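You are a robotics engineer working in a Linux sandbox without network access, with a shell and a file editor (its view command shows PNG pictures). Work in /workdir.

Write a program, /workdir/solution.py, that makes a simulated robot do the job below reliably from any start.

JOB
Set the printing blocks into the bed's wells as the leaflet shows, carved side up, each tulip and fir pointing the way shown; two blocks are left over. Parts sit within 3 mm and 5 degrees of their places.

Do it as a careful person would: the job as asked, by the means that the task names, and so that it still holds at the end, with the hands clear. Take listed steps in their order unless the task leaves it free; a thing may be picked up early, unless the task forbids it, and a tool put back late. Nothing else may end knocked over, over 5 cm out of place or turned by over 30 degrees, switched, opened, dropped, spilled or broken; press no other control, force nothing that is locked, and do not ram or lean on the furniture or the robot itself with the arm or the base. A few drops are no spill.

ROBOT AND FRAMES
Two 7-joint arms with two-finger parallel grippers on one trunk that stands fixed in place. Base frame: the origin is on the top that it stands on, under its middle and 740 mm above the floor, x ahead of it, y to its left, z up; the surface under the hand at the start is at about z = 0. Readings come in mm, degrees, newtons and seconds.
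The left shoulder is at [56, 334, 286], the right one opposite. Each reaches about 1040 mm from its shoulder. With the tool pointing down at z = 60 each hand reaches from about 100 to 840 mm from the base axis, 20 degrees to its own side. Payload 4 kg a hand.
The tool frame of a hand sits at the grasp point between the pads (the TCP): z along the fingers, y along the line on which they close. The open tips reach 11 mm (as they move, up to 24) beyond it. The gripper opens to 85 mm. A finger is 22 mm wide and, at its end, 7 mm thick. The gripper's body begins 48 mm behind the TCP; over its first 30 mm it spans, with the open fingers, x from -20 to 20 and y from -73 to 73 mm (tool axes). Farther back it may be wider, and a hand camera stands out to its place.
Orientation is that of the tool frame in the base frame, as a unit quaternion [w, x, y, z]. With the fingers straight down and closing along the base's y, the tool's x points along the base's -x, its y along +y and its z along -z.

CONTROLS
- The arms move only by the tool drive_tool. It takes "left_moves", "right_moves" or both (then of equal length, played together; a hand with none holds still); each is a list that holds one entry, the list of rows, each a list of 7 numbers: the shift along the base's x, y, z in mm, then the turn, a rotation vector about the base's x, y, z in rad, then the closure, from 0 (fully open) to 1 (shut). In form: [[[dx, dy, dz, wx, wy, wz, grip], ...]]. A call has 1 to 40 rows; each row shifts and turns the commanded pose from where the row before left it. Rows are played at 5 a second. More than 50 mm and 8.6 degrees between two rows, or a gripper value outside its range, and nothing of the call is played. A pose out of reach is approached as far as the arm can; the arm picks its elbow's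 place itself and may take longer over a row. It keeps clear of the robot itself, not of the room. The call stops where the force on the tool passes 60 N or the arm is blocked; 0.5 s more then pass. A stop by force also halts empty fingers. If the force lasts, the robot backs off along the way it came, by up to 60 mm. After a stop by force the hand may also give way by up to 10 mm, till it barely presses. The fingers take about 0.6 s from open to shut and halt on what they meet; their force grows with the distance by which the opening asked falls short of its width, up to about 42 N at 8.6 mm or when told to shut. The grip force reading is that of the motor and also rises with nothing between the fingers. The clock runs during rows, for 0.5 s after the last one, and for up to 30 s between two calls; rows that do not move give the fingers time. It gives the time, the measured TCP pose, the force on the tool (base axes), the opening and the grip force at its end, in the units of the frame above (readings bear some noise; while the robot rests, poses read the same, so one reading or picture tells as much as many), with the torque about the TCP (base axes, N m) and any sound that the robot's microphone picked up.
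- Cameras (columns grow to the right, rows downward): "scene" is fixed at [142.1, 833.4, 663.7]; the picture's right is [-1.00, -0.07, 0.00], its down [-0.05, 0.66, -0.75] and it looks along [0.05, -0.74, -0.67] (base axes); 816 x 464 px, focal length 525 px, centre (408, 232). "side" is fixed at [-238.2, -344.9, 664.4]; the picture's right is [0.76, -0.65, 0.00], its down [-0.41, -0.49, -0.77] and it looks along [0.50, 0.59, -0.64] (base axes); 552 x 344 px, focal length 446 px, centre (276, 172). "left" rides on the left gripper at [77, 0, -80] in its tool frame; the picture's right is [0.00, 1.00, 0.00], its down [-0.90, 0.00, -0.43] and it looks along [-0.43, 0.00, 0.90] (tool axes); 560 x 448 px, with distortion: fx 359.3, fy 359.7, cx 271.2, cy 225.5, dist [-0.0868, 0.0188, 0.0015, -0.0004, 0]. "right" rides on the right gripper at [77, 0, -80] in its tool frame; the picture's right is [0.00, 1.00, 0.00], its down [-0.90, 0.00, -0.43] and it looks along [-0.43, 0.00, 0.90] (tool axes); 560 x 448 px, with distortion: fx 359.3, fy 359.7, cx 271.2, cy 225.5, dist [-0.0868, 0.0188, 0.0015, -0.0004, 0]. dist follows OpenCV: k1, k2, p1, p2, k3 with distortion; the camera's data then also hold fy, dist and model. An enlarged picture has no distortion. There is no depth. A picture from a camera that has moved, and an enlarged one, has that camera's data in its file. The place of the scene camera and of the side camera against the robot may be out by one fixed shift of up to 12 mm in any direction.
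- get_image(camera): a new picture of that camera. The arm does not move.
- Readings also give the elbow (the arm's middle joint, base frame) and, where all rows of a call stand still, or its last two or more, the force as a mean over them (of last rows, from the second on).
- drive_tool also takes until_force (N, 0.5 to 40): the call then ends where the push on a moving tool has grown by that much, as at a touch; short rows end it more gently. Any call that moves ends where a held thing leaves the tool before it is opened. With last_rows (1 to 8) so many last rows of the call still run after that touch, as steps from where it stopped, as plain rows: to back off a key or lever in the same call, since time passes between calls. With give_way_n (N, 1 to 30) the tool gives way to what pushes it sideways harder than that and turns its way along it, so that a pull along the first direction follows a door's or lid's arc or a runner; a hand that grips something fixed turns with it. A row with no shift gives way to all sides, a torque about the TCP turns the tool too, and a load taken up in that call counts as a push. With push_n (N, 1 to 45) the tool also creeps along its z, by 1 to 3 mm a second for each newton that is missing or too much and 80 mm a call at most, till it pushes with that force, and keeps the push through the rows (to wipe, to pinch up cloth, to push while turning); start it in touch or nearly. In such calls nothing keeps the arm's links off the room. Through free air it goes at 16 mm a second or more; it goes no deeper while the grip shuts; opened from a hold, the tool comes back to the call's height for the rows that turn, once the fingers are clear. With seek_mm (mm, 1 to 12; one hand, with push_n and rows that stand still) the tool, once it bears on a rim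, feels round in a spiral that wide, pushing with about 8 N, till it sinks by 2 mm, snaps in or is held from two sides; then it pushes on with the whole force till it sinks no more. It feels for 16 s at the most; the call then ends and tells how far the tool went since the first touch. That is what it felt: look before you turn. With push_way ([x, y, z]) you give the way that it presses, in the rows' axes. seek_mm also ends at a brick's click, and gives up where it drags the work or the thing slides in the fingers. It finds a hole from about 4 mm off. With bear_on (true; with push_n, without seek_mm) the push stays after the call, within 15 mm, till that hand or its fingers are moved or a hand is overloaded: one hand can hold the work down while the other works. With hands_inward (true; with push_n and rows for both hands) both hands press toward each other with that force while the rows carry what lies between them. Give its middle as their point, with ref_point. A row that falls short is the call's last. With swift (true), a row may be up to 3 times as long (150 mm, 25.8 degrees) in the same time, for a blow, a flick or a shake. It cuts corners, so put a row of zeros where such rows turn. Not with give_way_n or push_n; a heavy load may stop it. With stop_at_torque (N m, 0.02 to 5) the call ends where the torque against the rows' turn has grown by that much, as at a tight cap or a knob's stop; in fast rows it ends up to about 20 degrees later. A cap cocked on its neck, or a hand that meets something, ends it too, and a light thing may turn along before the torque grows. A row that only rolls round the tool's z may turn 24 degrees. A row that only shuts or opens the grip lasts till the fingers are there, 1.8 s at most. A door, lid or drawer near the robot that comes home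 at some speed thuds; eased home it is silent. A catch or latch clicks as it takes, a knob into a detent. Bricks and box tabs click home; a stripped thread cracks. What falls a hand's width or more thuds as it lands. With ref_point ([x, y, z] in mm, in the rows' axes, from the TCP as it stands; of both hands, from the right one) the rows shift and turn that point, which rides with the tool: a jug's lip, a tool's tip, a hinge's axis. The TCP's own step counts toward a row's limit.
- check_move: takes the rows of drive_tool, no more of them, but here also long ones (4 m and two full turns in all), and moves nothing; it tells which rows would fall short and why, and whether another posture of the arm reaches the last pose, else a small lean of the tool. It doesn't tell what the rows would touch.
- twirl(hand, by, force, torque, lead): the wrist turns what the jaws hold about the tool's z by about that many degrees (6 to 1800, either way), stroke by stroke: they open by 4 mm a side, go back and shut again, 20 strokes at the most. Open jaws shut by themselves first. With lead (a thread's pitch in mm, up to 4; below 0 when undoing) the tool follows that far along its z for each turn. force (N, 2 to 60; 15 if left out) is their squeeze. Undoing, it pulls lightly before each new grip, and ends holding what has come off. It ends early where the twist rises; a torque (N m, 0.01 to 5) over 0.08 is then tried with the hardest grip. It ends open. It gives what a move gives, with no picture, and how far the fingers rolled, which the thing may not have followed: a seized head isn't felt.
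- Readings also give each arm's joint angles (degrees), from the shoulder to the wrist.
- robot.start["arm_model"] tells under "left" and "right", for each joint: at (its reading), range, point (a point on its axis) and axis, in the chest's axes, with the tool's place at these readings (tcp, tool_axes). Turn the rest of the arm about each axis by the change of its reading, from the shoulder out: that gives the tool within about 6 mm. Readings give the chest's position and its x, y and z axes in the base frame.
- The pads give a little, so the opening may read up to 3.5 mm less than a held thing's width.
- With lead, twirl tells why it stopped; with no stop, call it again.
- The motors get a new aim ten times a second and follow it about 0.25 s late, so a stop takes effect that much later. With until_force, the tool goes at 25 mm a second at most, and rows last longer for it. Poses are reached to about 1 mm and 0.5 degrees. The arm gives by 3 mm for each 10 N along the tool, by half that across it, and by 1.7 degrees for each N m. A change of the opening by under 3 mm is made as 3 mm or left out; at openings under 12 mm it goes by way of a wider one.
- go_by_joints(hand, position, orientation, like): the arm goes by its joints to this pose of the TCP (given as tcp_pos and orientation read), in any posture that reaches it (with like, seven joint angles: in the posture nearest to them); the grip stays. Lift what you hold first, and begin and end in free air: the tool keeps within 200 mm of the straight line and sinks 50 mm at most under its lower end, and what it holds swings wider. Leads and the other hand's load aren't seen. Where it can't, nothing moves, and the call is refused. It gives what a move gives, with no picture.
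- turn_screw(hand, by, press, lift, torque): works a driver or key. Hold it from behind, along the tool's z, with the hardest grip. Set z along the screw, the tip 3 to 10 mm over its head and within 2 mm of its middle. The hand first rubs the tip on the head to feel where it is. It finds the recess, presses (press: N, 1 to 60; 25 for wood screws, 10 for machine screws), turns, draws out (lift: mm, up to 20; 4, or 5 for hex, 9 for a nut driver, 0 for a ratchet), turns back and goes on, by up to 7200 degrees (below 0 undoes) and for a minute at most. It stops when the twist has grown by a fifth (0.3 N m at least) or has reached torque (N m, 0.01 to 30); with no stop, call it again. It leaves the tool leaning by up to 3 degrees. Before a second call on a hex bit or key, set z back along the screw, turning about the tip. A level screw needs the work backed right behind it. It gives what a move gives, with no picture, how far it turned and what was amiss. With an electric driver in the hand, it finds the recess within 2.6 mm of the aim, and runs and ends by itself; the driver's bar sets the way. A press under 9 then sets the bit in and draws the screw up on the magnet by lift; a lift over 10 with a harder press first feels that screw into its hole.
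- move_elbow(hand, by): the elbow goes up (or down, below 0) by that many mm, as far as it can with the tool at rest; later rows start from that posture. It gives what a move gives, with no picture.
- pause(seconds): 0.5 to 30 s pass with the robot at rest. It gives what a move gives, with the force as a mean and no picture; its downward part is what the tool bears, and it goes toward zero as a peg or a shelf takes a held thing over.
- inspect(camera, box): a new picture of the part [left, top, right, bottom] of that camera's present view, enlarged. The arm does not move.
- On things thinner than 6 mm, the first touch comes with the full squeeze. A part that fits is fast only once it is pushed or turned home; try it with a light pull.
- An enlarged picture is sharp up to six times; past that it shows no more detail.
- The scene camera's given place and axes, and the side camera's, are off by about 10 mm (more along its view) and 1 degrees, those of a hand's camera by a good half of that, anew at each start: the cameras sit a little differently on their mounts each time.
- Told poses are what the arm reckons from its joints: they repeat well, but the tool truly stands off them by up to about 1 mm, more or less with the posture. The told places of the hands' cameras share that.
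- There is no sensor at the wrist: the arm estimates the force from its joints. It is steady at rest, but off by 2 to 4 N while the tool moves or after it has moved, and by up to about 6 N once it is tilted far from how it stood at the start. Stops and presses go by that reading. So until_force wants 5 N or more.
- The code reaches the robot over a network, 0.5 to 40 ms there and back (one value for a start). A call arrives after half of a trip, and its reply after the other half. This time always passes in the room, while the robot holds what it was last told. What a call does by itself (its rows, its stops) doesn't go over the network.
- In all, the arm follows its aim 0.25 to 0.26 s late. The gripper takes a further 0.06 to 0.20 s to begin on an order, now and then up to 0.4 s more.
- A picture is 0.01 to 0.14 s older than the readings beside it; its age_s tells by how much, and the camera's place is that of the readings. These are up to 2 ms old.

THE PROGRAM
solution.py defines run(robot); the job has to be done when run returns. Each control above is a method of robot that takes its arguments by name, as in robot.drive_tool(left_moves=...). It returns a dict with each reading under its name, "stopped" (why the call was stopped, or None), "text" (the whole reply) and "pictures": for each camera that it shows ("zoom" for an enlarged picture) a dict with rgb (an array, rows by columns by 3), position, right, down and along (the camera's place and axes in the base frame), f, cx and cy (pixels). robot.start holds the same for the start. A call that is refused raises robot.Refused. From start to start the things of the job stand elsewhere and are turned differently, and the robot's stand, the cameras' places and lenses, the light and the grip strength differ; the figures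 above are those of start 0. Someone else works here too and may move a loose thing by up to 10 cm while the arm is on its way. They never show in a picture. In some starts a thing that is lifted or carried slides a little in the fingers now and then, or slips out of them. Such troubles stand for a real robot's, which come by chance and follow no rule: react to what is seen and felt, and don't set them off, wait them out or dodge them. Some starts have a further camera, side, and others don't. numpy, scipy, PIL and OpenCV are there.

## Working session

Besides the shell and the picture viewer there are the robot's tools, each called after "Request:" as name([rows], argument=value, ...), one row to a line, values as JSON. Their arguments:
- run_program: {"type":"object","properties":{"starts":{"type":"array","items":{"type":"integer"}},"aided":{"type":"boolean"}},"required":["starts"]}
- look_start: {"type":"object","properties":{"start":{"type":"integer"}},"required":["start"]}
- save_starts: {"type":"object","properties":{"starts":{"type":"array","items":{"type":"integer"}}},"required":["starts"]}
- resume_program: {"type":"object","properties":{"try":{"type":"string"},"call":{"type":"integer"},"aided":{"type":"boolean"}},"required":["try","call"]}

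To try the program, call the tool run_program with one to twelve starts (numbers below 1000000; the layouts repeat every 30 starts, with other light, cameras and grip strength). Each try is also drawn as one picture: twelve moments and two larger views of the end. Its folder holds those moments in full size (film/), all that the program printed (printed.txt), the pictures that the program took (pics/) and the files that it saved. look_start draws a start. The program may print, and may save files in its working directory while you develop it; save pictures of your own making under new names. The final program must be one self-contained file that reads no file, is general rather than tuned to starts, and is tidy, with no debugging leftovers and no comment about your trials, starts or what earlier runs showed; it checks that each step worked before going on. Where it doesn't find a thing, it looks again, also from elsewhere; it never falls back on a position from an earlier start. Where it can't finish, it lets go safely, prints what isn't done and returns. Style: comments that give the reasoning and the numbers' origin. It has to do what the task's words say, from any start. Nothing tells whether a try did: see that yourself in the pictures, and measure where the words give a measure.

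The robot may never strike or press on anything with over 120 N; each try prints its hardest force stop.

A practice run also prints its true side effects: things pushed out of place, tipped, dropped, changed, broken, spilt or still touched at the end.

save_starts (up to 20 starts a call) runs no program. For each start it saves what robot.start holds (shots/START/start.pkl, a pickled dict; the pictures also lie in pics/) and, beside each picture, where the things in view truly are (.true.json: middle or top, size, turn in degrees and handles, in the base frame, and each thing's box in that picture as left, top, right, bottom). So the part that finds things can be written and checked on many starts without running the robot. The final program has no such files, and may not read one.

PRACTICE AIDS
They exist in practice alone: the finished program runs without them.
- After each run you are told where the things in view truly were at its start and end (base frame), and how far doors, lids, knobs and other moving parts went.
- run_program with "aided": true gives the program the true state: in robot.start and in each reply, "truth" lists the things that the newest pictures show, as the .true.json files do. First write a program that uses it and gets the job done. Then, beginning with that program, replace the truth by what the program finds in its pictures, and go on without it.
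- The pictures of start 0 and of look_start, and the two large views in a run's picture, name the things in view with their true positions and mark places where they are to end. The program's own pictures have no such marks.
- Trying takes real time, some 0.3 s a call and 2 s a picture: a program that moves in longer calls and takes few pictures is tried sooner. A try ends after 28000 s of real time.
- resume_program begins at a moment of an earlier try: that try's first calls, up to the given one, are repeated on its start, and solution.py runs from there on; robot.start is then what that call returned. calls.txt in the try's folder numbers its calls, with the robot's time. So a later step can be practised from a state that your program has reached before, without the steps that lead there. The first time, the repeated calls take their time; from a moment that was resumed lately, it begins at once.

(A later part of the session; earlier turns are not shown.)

```bash
cd /workdir && cat build.sh && wc -l src/*.py && cat src/a_base.py src/b_vision.py
```

```text
#!/bin/bash
# ./build.sh -> tidy program; ./build.sh dev -> with the development harness
cd /workdir
cat src/a_base.py <(echo) src/b_vision.py src/c_arm.py src/d_plan.py src/e_job.py > solution.py
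[ "$1" = dev ] && cat src/dev.py >> solution.py
python -m py_compile solution.py && wc -l solution.py
  148 src/a_base.py
  419 src/b_vision.py
  420 src/c_arm.py
   78 src/d_plan.py
   77 src/dev.py
  503 src/e_job.py
 1645 total
"""Set the printing blocks into the bed's wells as the leaflet shows.

The program finds the bed and the leaflet, reads the leaflet's FROM ABOVE panel, and fills the
wells column by column, the order of the leaflet's steps. A well has only 0.5 mm of play a side,
so each hand camera is first calibrated on the bed, and block and well are measured in one picture
just before the block goes in. A block that no single grasp can take to its well is first moved to
a free spot. Lengths are in mm, angles in degrees, poses are 4 x 4 matrices in the base frame.
"""
from collections import namedtuple
from contextlib import suppress
from dataclasses import dataclass
from functools import cached_property, lru_cache
from itertools import islice, product

import cv2
import numpy as np
from scipy.optimize import least_squares
from scipy.spatial.transform import Rotation, Slerp

# ---- The things of the job, as measured in calibrated close-ups and by touch ----

# Block frame: origin in the middle of the bottom face, x the way the motif points, z up.
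BLOCK_HALF, BODY_TOP, MOTIF_TOP = 19.0, 23.0, 26.0
# Left half of each motif's outline, from its tip back; the rosette is eight such petals.
HALF_OUTLINE = {
    "tulip": [(15.9, 0), (15.0, 1.15), (12.9, 2.35), (10.4, 3.15), (8.6, 3.4), (11.2, 6.65),
              (12.25, 9.05), (12.3, 10.35), (11.1, 10.7), (8.2, 10.15), (4.7, 8.45), (2.1, 6.4),
              (0.15, 3.85), (-1.1, 1.35), (-15.9, 1.35)],
    "fir": [(16.3, 0), (5.4, 7.0), (5.4, 3.5), (-3.1, 10.9), (-3.1, 4.9), (-12.0, 14.9),
            (-12.0, 2.05), (-16.5, 2.05)],
    "rosette": [(15.95, 0), (15.3, 1.05), (13.55, 2.1), (11.2, 2.85), (8.5, 2.85), (5.8, 2.05),
                (4.3, 1.05), (3.6, 0)],
    "lozenge": [(15.5, 0), (0, 15.5), (-15.5, 0)],
}
# The colour channel in which a motif is darkest against the pale wood.
MOTIF_CHANNEL = {"tulip": 1, "fir": 0, "rosette": 0, "lozenge": 2}
# A quarter turn leaves these motifs as they are.
FOURFOLD = ("rosette", "lozenge")

# Bed frame: origin on the table under the middle of the wells, x toward the brass strip.
BED_TOP, WELL_FLOOR, WELL_HALF, PITCH = 20.0, 12.0, 19.5, 56.0
BED_BACK, BED_FRONT, BED_SIDE = -104.0, 110.0, 125.0
# Four columns of three from left to right, every second one dropped by half a pitch.
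WELLS = [((1.25 - row - column % 2 / 2) * PITCH, (1.5 - column) * PITCH)
         for column in range(4) for row in range(3)]
# The wall stands some 465 mm behind the bed's middle, and a picture frame juts out from it.
WALL = 430.0

# Leaflet frame: origin in the middle of the sheet's foot, x away from the reader, z up.
SHEET_HALF, SHEET_LENGTH, SHEET_SLANT, LEAFLET_DEPTH = 210.0, 306.0, 60.0, 193.0
PANEL = (66.0, -124.0)  # middle of the FROM ABOVE panel: up the sheet, and to the left


class Trouble(Exception):
    """A step has not worked; the text says which."""


# ---- Poses ----

def turn(axes, degrees):
    return Rotation.from_euler(axes, degrees, degrees=True).as_matrix()


def frame(rotation=np.eye(3), position=(0.0, 0.0, 0.0)):
    """A pose, or a stack of them."""
    rotation, position = np.asarray(rotation), np.asarray(position)
    pose = np.zeros(np.broadcast_shapes(rotation.shape[:-2], position.shape[:-1]) + (4, 4))
    pose[..., :3, :3], pose[..., :3, 3], pose[..., 3, 3] = rotation, position, 1.0
    return pose


def level(x, y, z=0.0, yaw=0.0):
    c, s = np.cos(np.radians(yaw)), np.sin(np.radians(yaw))
    return np.array([[c, -s, 0, x], [s, c, 0, y], [0, 0, 1, z], [0, 0, 0, 1.0]])


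def nudge(six):
    """The pose of a shift and a rotation vector in degrees."""
    return frame(Rotation.from_rotvec(six[3:], degrees=True).as_matrix(), six[:3])


def raised(pose, by):
    return level(0, 0, by) @ pose


def carry(pose, points):
    """Points of a frame (or of a stack of frames) in the frame's parent."""
    points = np.asarray(points, float)
    if pose.ndim == 2:
        return points @ pose[:3, :3].T + pose[:3, 3]
    return points @ np.swapaxes(pose[:, :3, :3], 1, 2) + pose[:, None, :3, 3]


inverse = np.linalg.inv


def norm(vectors):
    return np.sqrt(np.sum(np.square(vectors), axis=-1))


def unit(vectors):
    return vectors / (norm(vectors)[..., None] + 1e-9)


def wrap(degrees, period=360.0):
    return (degrees + period / 2) % period - period / 2


def bearing(vector):
    return np.degrees(np.arctan2(vector[..., 1], vector[..., 0]))


def yaw_of(pose):
    return bearing(pose[..., :3, 0])


def tilt_of(pose):
    return np.degrees(np.arccos(np.clip(pose[2, 2], -1, 1)))


def apart(one, other):
    """How far two poses are apart, seen from above."""
    return norm(one[:2, 3] - other[:2, 3])


def lattice(xs, ys, z=0.0):
    x, y = np.meshgrid(xs, ys, indexing="ij")
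    return np.stack([x, y, np.full(x.shape, z)], axis=-1)


def corners(low, high):
    return np.array(list(product(*zip(low, high))), float)


BLOCK_CORNERS = corners((-BLOCK_HALF, -BLOCK_HALF, 0), (BLOCK_HALF, BLOCK_HALF, MOTIF_TOP))


def over_bed(bed, points, margin=0.0):
    local = carry(inverse(bed), points)
    return ((local[..., 0] > BED_BACK - margin) & (local[..., 0] < BED_FRONT + margin)
            & (abs(local[..., 1]) < BED_SIDE + margin))


def sheet_of(leaflet):
    """The printed side's frame: x up the sheet, y to the reader's left, z out of the paper."""
    return leaflet @ frame(turn("y", -SHEET_SLANT))


# ---- Pictures ----

class View:
    """A picture and its camera; `mount` takes the camera's told pose to its true one."""

    def __init__(self, picture, mount=np.eye(4)):
        self.rgb = np.ascontiguousarray(picture["rgb"])
        axes = np.array([picture["right"], picture["down"], picture["along"]]).T
        self.told = frame(Rotation.from_matrix(axes).as_matrix(), picture["position"])
        self.pose = self.told @ mount
        self.focal = np.array([picture["f"], picture.get("fy", picture["f"])], float)
        self.centre = np.array([picture["cx"], picture["cy"]], float)
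        self.dist = np.array(picture.get("dist", np.zeros(5)), float)
        self.size = np.array(self.rgb.shape[1::-1])

    def pixels(self, points, pose=None):
        pose = self.pose if pose is None else pose
        local = (np.asarray(points, float) - pose[:3, 3]) @ pose[:3, :3]
        depth = np.maximum(local[..., 2], 1e-3)
        x, y = local[..., 0] / depth, local[..., 1] / depth
        k1, k2, p1, p2, k3 = self.dist
        r2 = np.minimum(x * x + y * y, 1.5)  # the lens model folds over far outside the picture
        radial = 1 + r2 * (k1 + r2 * (k2 + r2 * k3))
        x, y = np.clip(x, -5, 5), np.clip(y, -5, 5)
        bent = np.stack([x * radial + 2 * p1 * x * y + p2 * (r2 + 2 * x * x),
                         y * radial + 2 * p2 * x * y + p1 * (r2 + 2 * y * y)], axis=-1)
        return bent * self.focal + self.centre

    def on_plane(self, pixel, z):
        """The point at height z that a pixel shows, or None where it looks over the horizon."""
        plain = ((np.asarray(pixel, float) - self.centre) / self.focal).reshape(1, 1, 2)
        ray = self.pose[:3, :3] @ [*cv2.undistortPoints(plain, np.eye(3), self.dist).ravel(), 1]
        return self.pose[:3, 3] + ray * (z - self.pose[2, 3]) / ray[2] if ray[2] < -0.1 else None

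    def shows(self, points, border=0):
        pixels = self.pixels(points)
        return np.all((pixels >= border) & (pixels <= self.size - 1 - border), axis=-1)

    def sample(self, image, points):
        """An image of this view at a grid of points in space; zero outside the picture."""
        return pick_up(image, self.pixels(points), cv2.INTER_LINEAR)

    def blot(self, solids):
        """A mask of the pixels that convex solids, given by their corners, hide."""
        mask = np.zeros(self.rgb.shape[:2], np.uint8)
        for solid in solids:
            cv2.fillConvexPoly(mask, cv2.convexHull(self.pixels(solid).astype(np.int32)), 1)
        return cv2.dilate(mask, np.ones((7, 7), np.uint8))

    @cached_property
    def tones(self):
        """log(R/G) and log(B/G) less the colour cast, and the brightness over the table's."""
        logs = np.log(cv2.GaussianBlur(self.rgb.astype(np.float32), (0, 0), 0.6) + 8)
        red, blue = logs[..., 0] - logs[..., 1], logs[..., 2] - logs[..., 1]
        bright = np.exp(logs.max(axis=2))
        grey = (np.hypot(red, blue) < 0.16) & (bright > 50) & (bright < 240)
        if grey.mean() > 0.05:
            red, blue = red - np.median(red[grey]), blue - np.median(blue[grey])
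        # The table is the darker part of what is grey; paper, wall and arms are far paler.
        table = grey & (bright < 165)
        return red, blue, bright / (np.median(bright[table]) if table.mean() > 0.03 else 100.0)

    @cached_property
    def masks(self):
        """Colour classes. Typical (red, blue) tones: tulip (0.9, -0.1), fir (-0.5, -0.5), rosette
        (-0.25, 0.55), lozenge (0.15, -0.9), block wood (0.15, -0.3), bed (0.35, -0.3)."""
        red, blue, bright = self.tones
        grey = np.hypot(red, blue) < 0.14
        classes = {
            "tulip": (red > 0.48) & (red + blue > 0.25),
            "fir": (red < -0.15) & (blue < -0.2),
            "rosette": (blue > 0.2) & (blue - red > 0.36),
            "lozenge": (blue < -0.6) & (red > -0.05) & (red < 0.1 - 0.2 * blue) & (bright > 1.4),
            "wood": (red > -0.02) & (red < 0.4) & (blue < -0.1) & (red + blue < 0.03) & (bright > 1.2),
            "brown": (red > 0.17) & (red < 0.7) & (blue < -0.06) & (red + blue > -0.12),
            "table": grey & (bright > 0.45) & (bright < 1.45),
            "white": (np.hypot(red, blue) < 0.2) & (bright > 1.5),
        }
        return {name: mask.astype(np.float32) for name, mask in classes.items()}

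    def shade(self, channel):
        """One colour channel, smoothed for finding edges."""
        return cv2.GaussianBlur(self.rgb[..., channel].astype(np.float32), (0, 0), 0.8)


def pick_up(image, pixels, interpolation):
    return cv2.remap(image, np.clip(pixels, -9, 9999).astype(np.float32), None, interpolation)


def likeness(samples, templates):
    """Correlation of sample vectors with template vectors."""
    centred = [unit(a - a.mean(axis=-1, keepdims=True)) for a in (samples, templates)]
    return centred[0] @ centred[1].T


# ---- Fitting known outlines to edges ----

def find_edges(view, shade, points, normals, up, reach, hidden=None):
    """Look for a dark-to-bright step along each outline point's normal, within `reach` pixels.

    Returns which points have one, and a function that measures in pixels how far the (moved)
    points lie from the steps found.
    """
    pixels = view.pixels(points)
    along = view.pixels(points + np.cross(up, normals)) - pixels
    across = unit(along[:, ::-1] * [-1, 1])
    across *= np.sign(np.sum((view.pixels(points + normals) - pixels) * across, axis=1))[:, None]
    offsets = np.arange(-reach - 0.5, reach + 0.6, 0.25)
    lines = pixels[:, None] + offsets[:, None] * across[:, None]
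    profile = sum(pick_up(shade, lines + side * along[:, None], cv2.INTER_CUBIC)
                  for side in (-0.5, 0, 0.5)) / 3
    slope = profile[:, 4:] - profile[:, :-4]
    rows = np.arange(len(points))
    best = slope.argmax(axis=1)
    inner = np.clip(best, 1, slope.shape[1] - 2)
    before, peak, after = (slope[rows, inner + k] for k in (-1, 0, 1))
    offset = offsets[inner + 2] + 0.125 * (before - after) / np.minimum(before - 2 * peak + after, -1e-6)
    found = (best == inner) & (peak > 0.03 * profile.mean(axis=1)) & view.shows(points, reach + 4)
    if hidden is not None:
        found &= pick_up(hidden, pixels[None], cv2.INTER_NEAREST)[0] == 0
    steps, across = (pixels + offset[:, None] * across)[found], across[found]
    return found, lambda moved, pose=None: np.sum((view.pixels(moved[found], pose) - steps) * across, axis=1)


def settle(misses, start, spread, reach):
    """Robust least squares on edge misses, with each unknown held to zero within its spread."""
    spread = np.asarray(spread, float)

    def residuals(values):
        miss = misses(values) / (0.15 * reach)
        # Cauchy loss on the misses only; 0.4 because neighbouring points share their errors.
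        return np.concatenate([0.4 * np.sign(miss) * np.sqrt(np.log1p(miss * miss)), values / spread])

    return least_squares(residuals, start, x_scale=spread, method="lm", max_nfev=12 * (len(spread) + 1)).x


@lru_cache(None)
def motif_parts(kind):
    half = np.array(HALF_OUTLINE[kind], float)
    outline = np.vstack([half, half[::-1] * [1, -1]])
    if kind != "rosette":
        return [outline]
    return [outline @ turn("z", 45 * k)[:2, :2] for k in range(8)]


@lru_cache(None)
def motif_raster(kind):
    """The motif at 0.1 mm a pixel; rows run along x and columns along y, from -30 mm."""
    raster = np.zeros((601, 601), np.uint8)
    for part in motif_parts(kind):
        cv2.fillPoly(raster, [np.round(part[:, ::-1] * 10 + 300).astype(np.int32)], 1)
    if kind == "rosette":
        cv2.circle(raster, (300, 300), 26, 1, -1)
    return raster


def on_motif(kind, points):
    index = np.clip(np.round(points[..., :2] * 10 + 300).astype(int), 0, 600)
    return motif_raster(kind)[index[..., 0], index[..., 1]] > 0


@lru_cache(None)
def motif_edges(kind):
    """Points about 1.5 mm apart along the motif's outline, and their outward normals."""
    points, normals = [], []
    for part in motif_parts(kind):
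        for start, end in zip(part, np.roll(part, -1, axis=0)):
            count = int(norm(end - start) / 1.5)
            for share in (np.arange(count) + 1) / (count + 1):
                points.append([*(start + share * (end - start)), 0])
                normals.append([*unit((end - start)[::-1] * [1, -1]), 0])
    return np.array(points), np.array(normals)


def motif_silhouette(kind, eye):
    """The outline points of the raised motif that an eye (block frame) sees against the wood."""
    points, normals = motif_edges(kind)
    slant = (eye - points)[:, :2] / max(eye[2] - MOTIF_TOP, 1.0)
    # A flank that faces the eye shows, so there the silhouette runs along the flank's foot.
    height = np.where(np.sum(slant * normals[:, :2], axis=1) > 0, BODY_TOP, MOTIF_TOP)
    beside = points[:, :2] + normals[:, :2]
    free = np.ones(len(points), bool)
    for z in np.linspace(MOTIF_TOP, BODY_TOP, 4):
        ray = beside + slant * (z - height)[:, None]
        free &= ~on_motif(kind, ray)
    free &= abs(ray).max(axis=1) < BLOCK_HALF - 1
    return np.column_stack([points[:, :2], height])[free], normals[free]


def fit_block(view, kind, guess, spread, reaches=(4, 2.5, 1.5)):
    """Refine a block's pose; `spread` tells how far it may be off (shift and turn, own axes).

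    Returns the pose and the share of the motif's outline that lies on an edge of the picture.
    """
    shade = view.shade(MOTIF_CHANNEL[kind])
    values = np.zeros(7)  # the last is a swelling of the outline, which takes up blur and glare
    for reach in reaches:
        pose = guess @ nudge(values[:6])
        points, normals = motif_silhouette(kind, carry(inverse(pose), view.pose[:3, 3]))
        if len(points) < 12:
            return pose, 0.0
        _, miss = find_edges(view, shade, carry(pose, points + values[6] * normals),
                             normals @ pose[:3, :3].T, pose[:3, 2], reach)

        def misses(v):
            return miss(carry(guess @ nudge(v[:6]), points + v[6] * normals))

        values = settle(misses, values, [*spread, 0.25], reach)
    return guess @ nudge(values[:6]), np.sum(abs(misses(values)) < 0.7) / len(points)


# Each well's rim as points with normals that lead out of the well, which is the darker side.
RIM_NORMALS = np.repeat([(1.0, 0, 0), (0, 1, 0), (-1, 0, 0), (0, -1, 0)], 7, axis=0)
RIM_POINTS = (WELL_HALF * RIM_NORMALS + [0, 0, BED_TOP]
              + np.tile(np.linspace(-15, 15, 7), 4)[:, None] * np.cross([0, 0, 1], RIM_NORMALS))


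def fit_bed(views, bed, spread, reaches, solids=()):
    """Fit the wells' rims in views of one camera, leaving out what the solids hide.

    `spread` is for the bed's x, y and yaw, and for a shift and turn of the camera on its mount.
    Returns the bed's pose, that change of the mount, and how many rim points lie on edges.
    """
    points = np.vstack([RIM_POINTS + [x, y, 0] for x, y in WELLS])
    normals = np.tile(RIM_NORMALS, (len(WELLS), 1))
    shades, hidden = [view.shade(0) for view in views], [view.blot(solids) for view in views]
    origins = [view.pose for view in views]

    def unpack(v):
        return bed @ level(v[0], v[1], 0, v[2]), nudge(v[3:]) if len(v) > 3 else np.eye(4)

    def misses(v):
        pose, mount = unpack(v)
        return np.concatenate([miss(carry(pose, points), origin @ mount)
                               for (_, miss), origin in zip(edges, origins)])

    values = np.zeros(len(spread))
    for reach in reaches:
        pose, mount = unpack(values)
        for view, origin in zip(views, origins):
            view.pose = origin @ mount
        edges = [find_edges(view, shade, carry(pose, points), normals @ pose[:3, :3].T, pose[:3, 2], reach, mask)
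                 for view, shade, mask in zip(views, shades, hidden)]
        values = settle(misses, values, spread, reach)
    return *unpack(values), int(np.sum(abs(misses(values)) < 0.7))


# ---- Finding things without a first guess ----

PATCH = lattice(np.arange(-26.0, 27), np.arange(-26.0, 27))
PATCH_RIM = (norm(PATCH) > 18) & (norm(PATCH) < 26)
PATCH_YAWS = np.arange(0.0, 360, 5)


@lru_cache(None)
def block_templates(kind):
    """For each yaw: the motif and the top face in a patch centred on the motif, and that centre."""
    centre = np.array([*(np.argwhere(motif_raster(kind)).mean(axis=0) / 10 - 30), 0])
    local = [PATCH @ turn("z", yaw) + centre for yaw in PATCH_YAWS]
    motifs = [cv2.GaussianBlur(on_motif(kind, p).astype(np.float32), (0, 0), 1.0).ravel() for p in local]
    tops = [(abs(p).max(axis=-1) < BLOCK_HALF)[PATCH_RIM].astype(np.float32) for p in local]
    return np.array(motifs), np.array(tops), centre


def motif_blobs(view):
    """(kind, pixel, area in pixels) of each patch of a motif's colour."""
    for kind in HALF_OUTLINE:
        mask = view.masks[kind].astype(np.uint8)
        _, labels, stats, _ = cv2.connectedComponentsWithStats(
            cv2.morphologyEx(mask, cv2.MORPH_CLOSE, np.ones((5, 5), np.uint8)))
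        for label, (left, top, width, height, area) in enumerate(stats):
            if label and area >= 12:
                window = np.s_[top:top + height, left:left + width]
                own = np.argwhere((labels[window] == label) & (mask[window] > 0))
                if len(own) >= 10:
                    yield kind, own.mean(axis=0)[::-1] + [left, top], len(own)


def match_block(view, kind, middle):
    """The upright block that best explains a motif centred at a point, and its score (to 1)."""
    motifs, tops, centre = block_templates(kind)
    patch = cv2.GaussianBlur(view.sample(view.masks[kind], PATCH + middle), (0, 0), 0.8)
    motif_score = likeness(patch.ravel(), motifs)
    # The square top face tells the yaw where the motif can't: a rosette repeats every 45 degrees.
    face = view.sample(view.masks["wood"] * view.tones[2], PATCH + middle - [0, 0, 1.5])
    face_score = likeness(face[PATCH_RIM], tops)
    best = np.argmax(motif_score + 0.5 * face_score)
    pose = level(middle[0], middle[1], middle[2] - (BODY_TOP + MOTIF_TOP) / 2, PATCH_YAWS[best])
    return pose @ frame(position=-centre), motif_score[best] if face_score[best] > 0.25 else 0.0


def best_placement(layers, kernels, origin, cell, yaws, allowed=True):
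    """Slide and turn kernels (functions of local x, y) over top-down maps; the best pose."""
    reach = np.arange(-260 // cell, 260 // cell + 1) * cell
    grid = lattice(reach, reach)
    best = (-np.inf, None)
    for yaw in yaws:
        local = grid @ turn("z", yaw)
        score = sum(cv2.filter2D(layer, -1, kernel(local[..., 0], local[..., 1]).astype(np.float32),
                                 borderType=cv2.BORDER_CONSTANT) for layer, kernel in zip(layers, kernels))
        index = np.unravel_index(np.where(allowed, score, -np.inf).argmax(), score.shape)
        if score[index] > best[0]:
            best = (score[index], level(*(origin + cell * np.array(index)), 0, yaw))
    return best[1]


def top_down(views, name, middle, half, cell, z):
    """The share of views in which each cell of a square at height z has a colour class."""
    steps = np.arange(-half, half + 1, cell)
    grid = lattice(middle[0] + steps, middle[1] + steps, z)
    shown = sum(view.shows(grid) for view in views)
    return (sum(view.sample(view.masks[name], grid) for view in views) / np.maximum(shown, 1)).astype(np.float32)


def find_bed(views, middle, half, cell, yaws):
    """The bed is a brown rectangle with bare table round it."""
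    def inside(x, y, margin=0):
        return (x > BED_BACK - margin) & (x < -BED_BACK + margin) & (abs(y) < BED_SIDE + margin)

    def brown(x, y):
        ring = inside(x, y, 30) & ~inside(x, y)
        return inside(x, y) / inside(x, y).sum() - ring / ring.sum()

    layers = [top_down(views, name, middle, half, cell, BED_TOP) for name in ("brown", "table")]
    return best_placement(layers, [brown, lambda x, y: -brown(x, y)], np.subtract(middle, half), cell, yaws)


def find_wells(view, bed):
    """Place a roughly known bed to about 2 mm by the dark-to-bright steps at its wells' rims."""
    steps = np.arange(-190.0, 191, 2)
    grid = lattice(bed[0, 3] + steps, bed[1, 3] + steps, BED_TOP)
    light = np.log(view.sample(view.shade(0), grid) + 8)
    brown = cv2.erode(view.sample(view.masks["brown"], grid), np.ones((3, 3), np.uint8))
    contrast = np.clip(light - cv2.GaussianBlur(light, (0, 0), 2), -0.1, 0.1) * brown

    def rims(x, y):
        outside = np.min([np.maximum(abs(x - u), abs(y - v)) for u, v in WELLS], axis=0) - WELL_HALF
        return np.sign(outside) * (abs(outside) < 4)

    def board(x, y):
        # A slight pull toward the brown board rules out a match that is off by a whole well.
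        return 0.005 * ((x > BED_BACK) & (x < -BED_BACK) & (abs(y) < BED_SIDE))

    return best_placement([contrast, brown - view.sample(view.masks["table"], grid)], [rims, board],
                          grid[0, 0, :2], 2, yaw_of(bed) + np.arange(-12, 13, 1.5))


def with_brass_ahead(views, bed):
    """The wells look alike after a half turn, so the yellow strip has to tell the bed's way."""
    strip = lattice(np.arange(92.0, 124, 2), np.arange(-100.0, 101, 5), BED_TOP)

    def yellowness(pose):
        total = 0.0
        for view in views:
            red, blue, _ = view.tones
            total += view.sample(np.maximum(-blue - red - 0.15, 0), carry(pose, strip)).mean(axis=1).max()
        return total

    return max((bed, bed @ level(0, 0, 0, 180)), key=yellowness)


def find_leaflet(views, bed):
    """The sheet's foot is a white line with table before it and beyond its ends."""
    def white(x, y):
        paper = (x > 0) & (x < 14) & (abs(y) < SHEET_HALF)
        before = (x < 0) & (x > -14) & (abs(y) < SHEET_HALF)
        beyond = (abs(x - 4) < 8) & (abs(y) > SHEET_HALF) & (abs(y) < SHEET_HALF + 40)
        return paper / paper.sum() - 0.75 * before / before.sum() - 0.25 * beyond / beyond.sum()

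    # The leaflet stands behind the bed and faces about the same way, so only that strip is searched.
    middle, half, cell = carry(bed, (190, 0, 0))[:2], 420, 5
    steps = np.arange(-half, half + 1, cell)
    local = carry(inverse(bed), lattice(middle[0] + steps, middle[1] + steps))
    allowed = (local[..., 0] > BED_FRONT) & (local[..., 0] < WALL - 130) & (abs(local[..., 1]) < 200)
    layers = [top_down(views, name, middle, half, cell, 0.0) for name in ("white", "table")]
    return best_placement(layers, [white, lambda x, y: -white(x, y)], middle - half, cell,
                          yaw_of(bed) + np.arange(-24, 25, 2), allowed)


def panel_grid(leaflet):
    """Points on the sheet, 0.5 mm apart, over the FROM ABOVE panel (122 x 105 mm) and round it."""
    steps = np.arange(-95, 95, 0.5)
    return carry(sheet_of(leaflet), lattice(PANEL[0] + steps, PANEL[1] + steps))


def read_panel(view, leaflet):
    """Each well's (kind, yaw in the bed frame) from the FROM ABOVE panel, or None if unclear."""
    grid = panel_grid(leaflet)
    # The panel is the dark rectangle round the expected place; opening takes off text and rules.
    palest = view.sample(view.rgb.min(axis=2).astype(np.float32), grid)
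    dark = (palest < 0.65 * np.percentile(palest, 90)).astype(np.uint8)
    dark = cv2.morphologyEx(dark, cv2.MORPH_OPEN, np.ones((9, 9), np.uint8))
    shapes = [shape for shape in cv2.findContours(dark, cv2.RETR_LIST, cv2.CHAIN_APPROX_SIMPLE)[0]
              if cv2.pointPolygonTest(shape, (len(grid) / 2,) * 2, False) > 0 and cv2.contourArea(shape) > 35000]
    if not shapes:
        return None
    quad = cv2.approxPolyDP(cv2.convexHull(min(shapes, key=cv2.contourArea)), 12, True)[:, 0, ::-1]
    if len(quad) != 4:
        return None
    ahead, left = (quad > quad.mean(axis=0)).T
    model = np.column_stack([np.where(ahead, BED_FRONT, BED_BACK), np.where(left, BED_SIDE, -BED_SIDE)])
    to_picture = cv2.getPerspectiveTransform(model.astype(np.float32),
                                             view.pixels(grid[quad[:, 0], quad[:, 1]]).astype(np.float32))
    cell = lattice(np.arange(-19.0, 20), np.arange(-19.0, 20))
    choices = [(kind, yaw) for kind in ("tulip", "fir") for yaw in (0, 90, 180, 270)] + [("rosette", 0)]
    pattern = []
    for well in WELLS:
        pixels = cv2.perspectiveTransform(lattice(np.arange(-23.0, 24), np.arange(-23.0, 24))[..., :2] + well,
                                          to_picture)
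        scores = [cv2.matchTemplate(cv2.GaussianBlur(pick_up(view.masks[kind], pixels, cv2.INTER_LINEAR), (0, 0), 1),
                                    cv2.GaussianBlur(on_motif(kind, cell @ turn("z", yaw)).astype(np.float32), (0, 0), 1),
                                    cv2.TM_CCOEFF_NORMED).max() for kind, yaw in choices]
        second, first = np.sort(scores)[-2:]
        if first < 0.7 or first - second < 0.08:
            return None
        pattern.append(choices[np.argmax(scores)])
    return pattern
```

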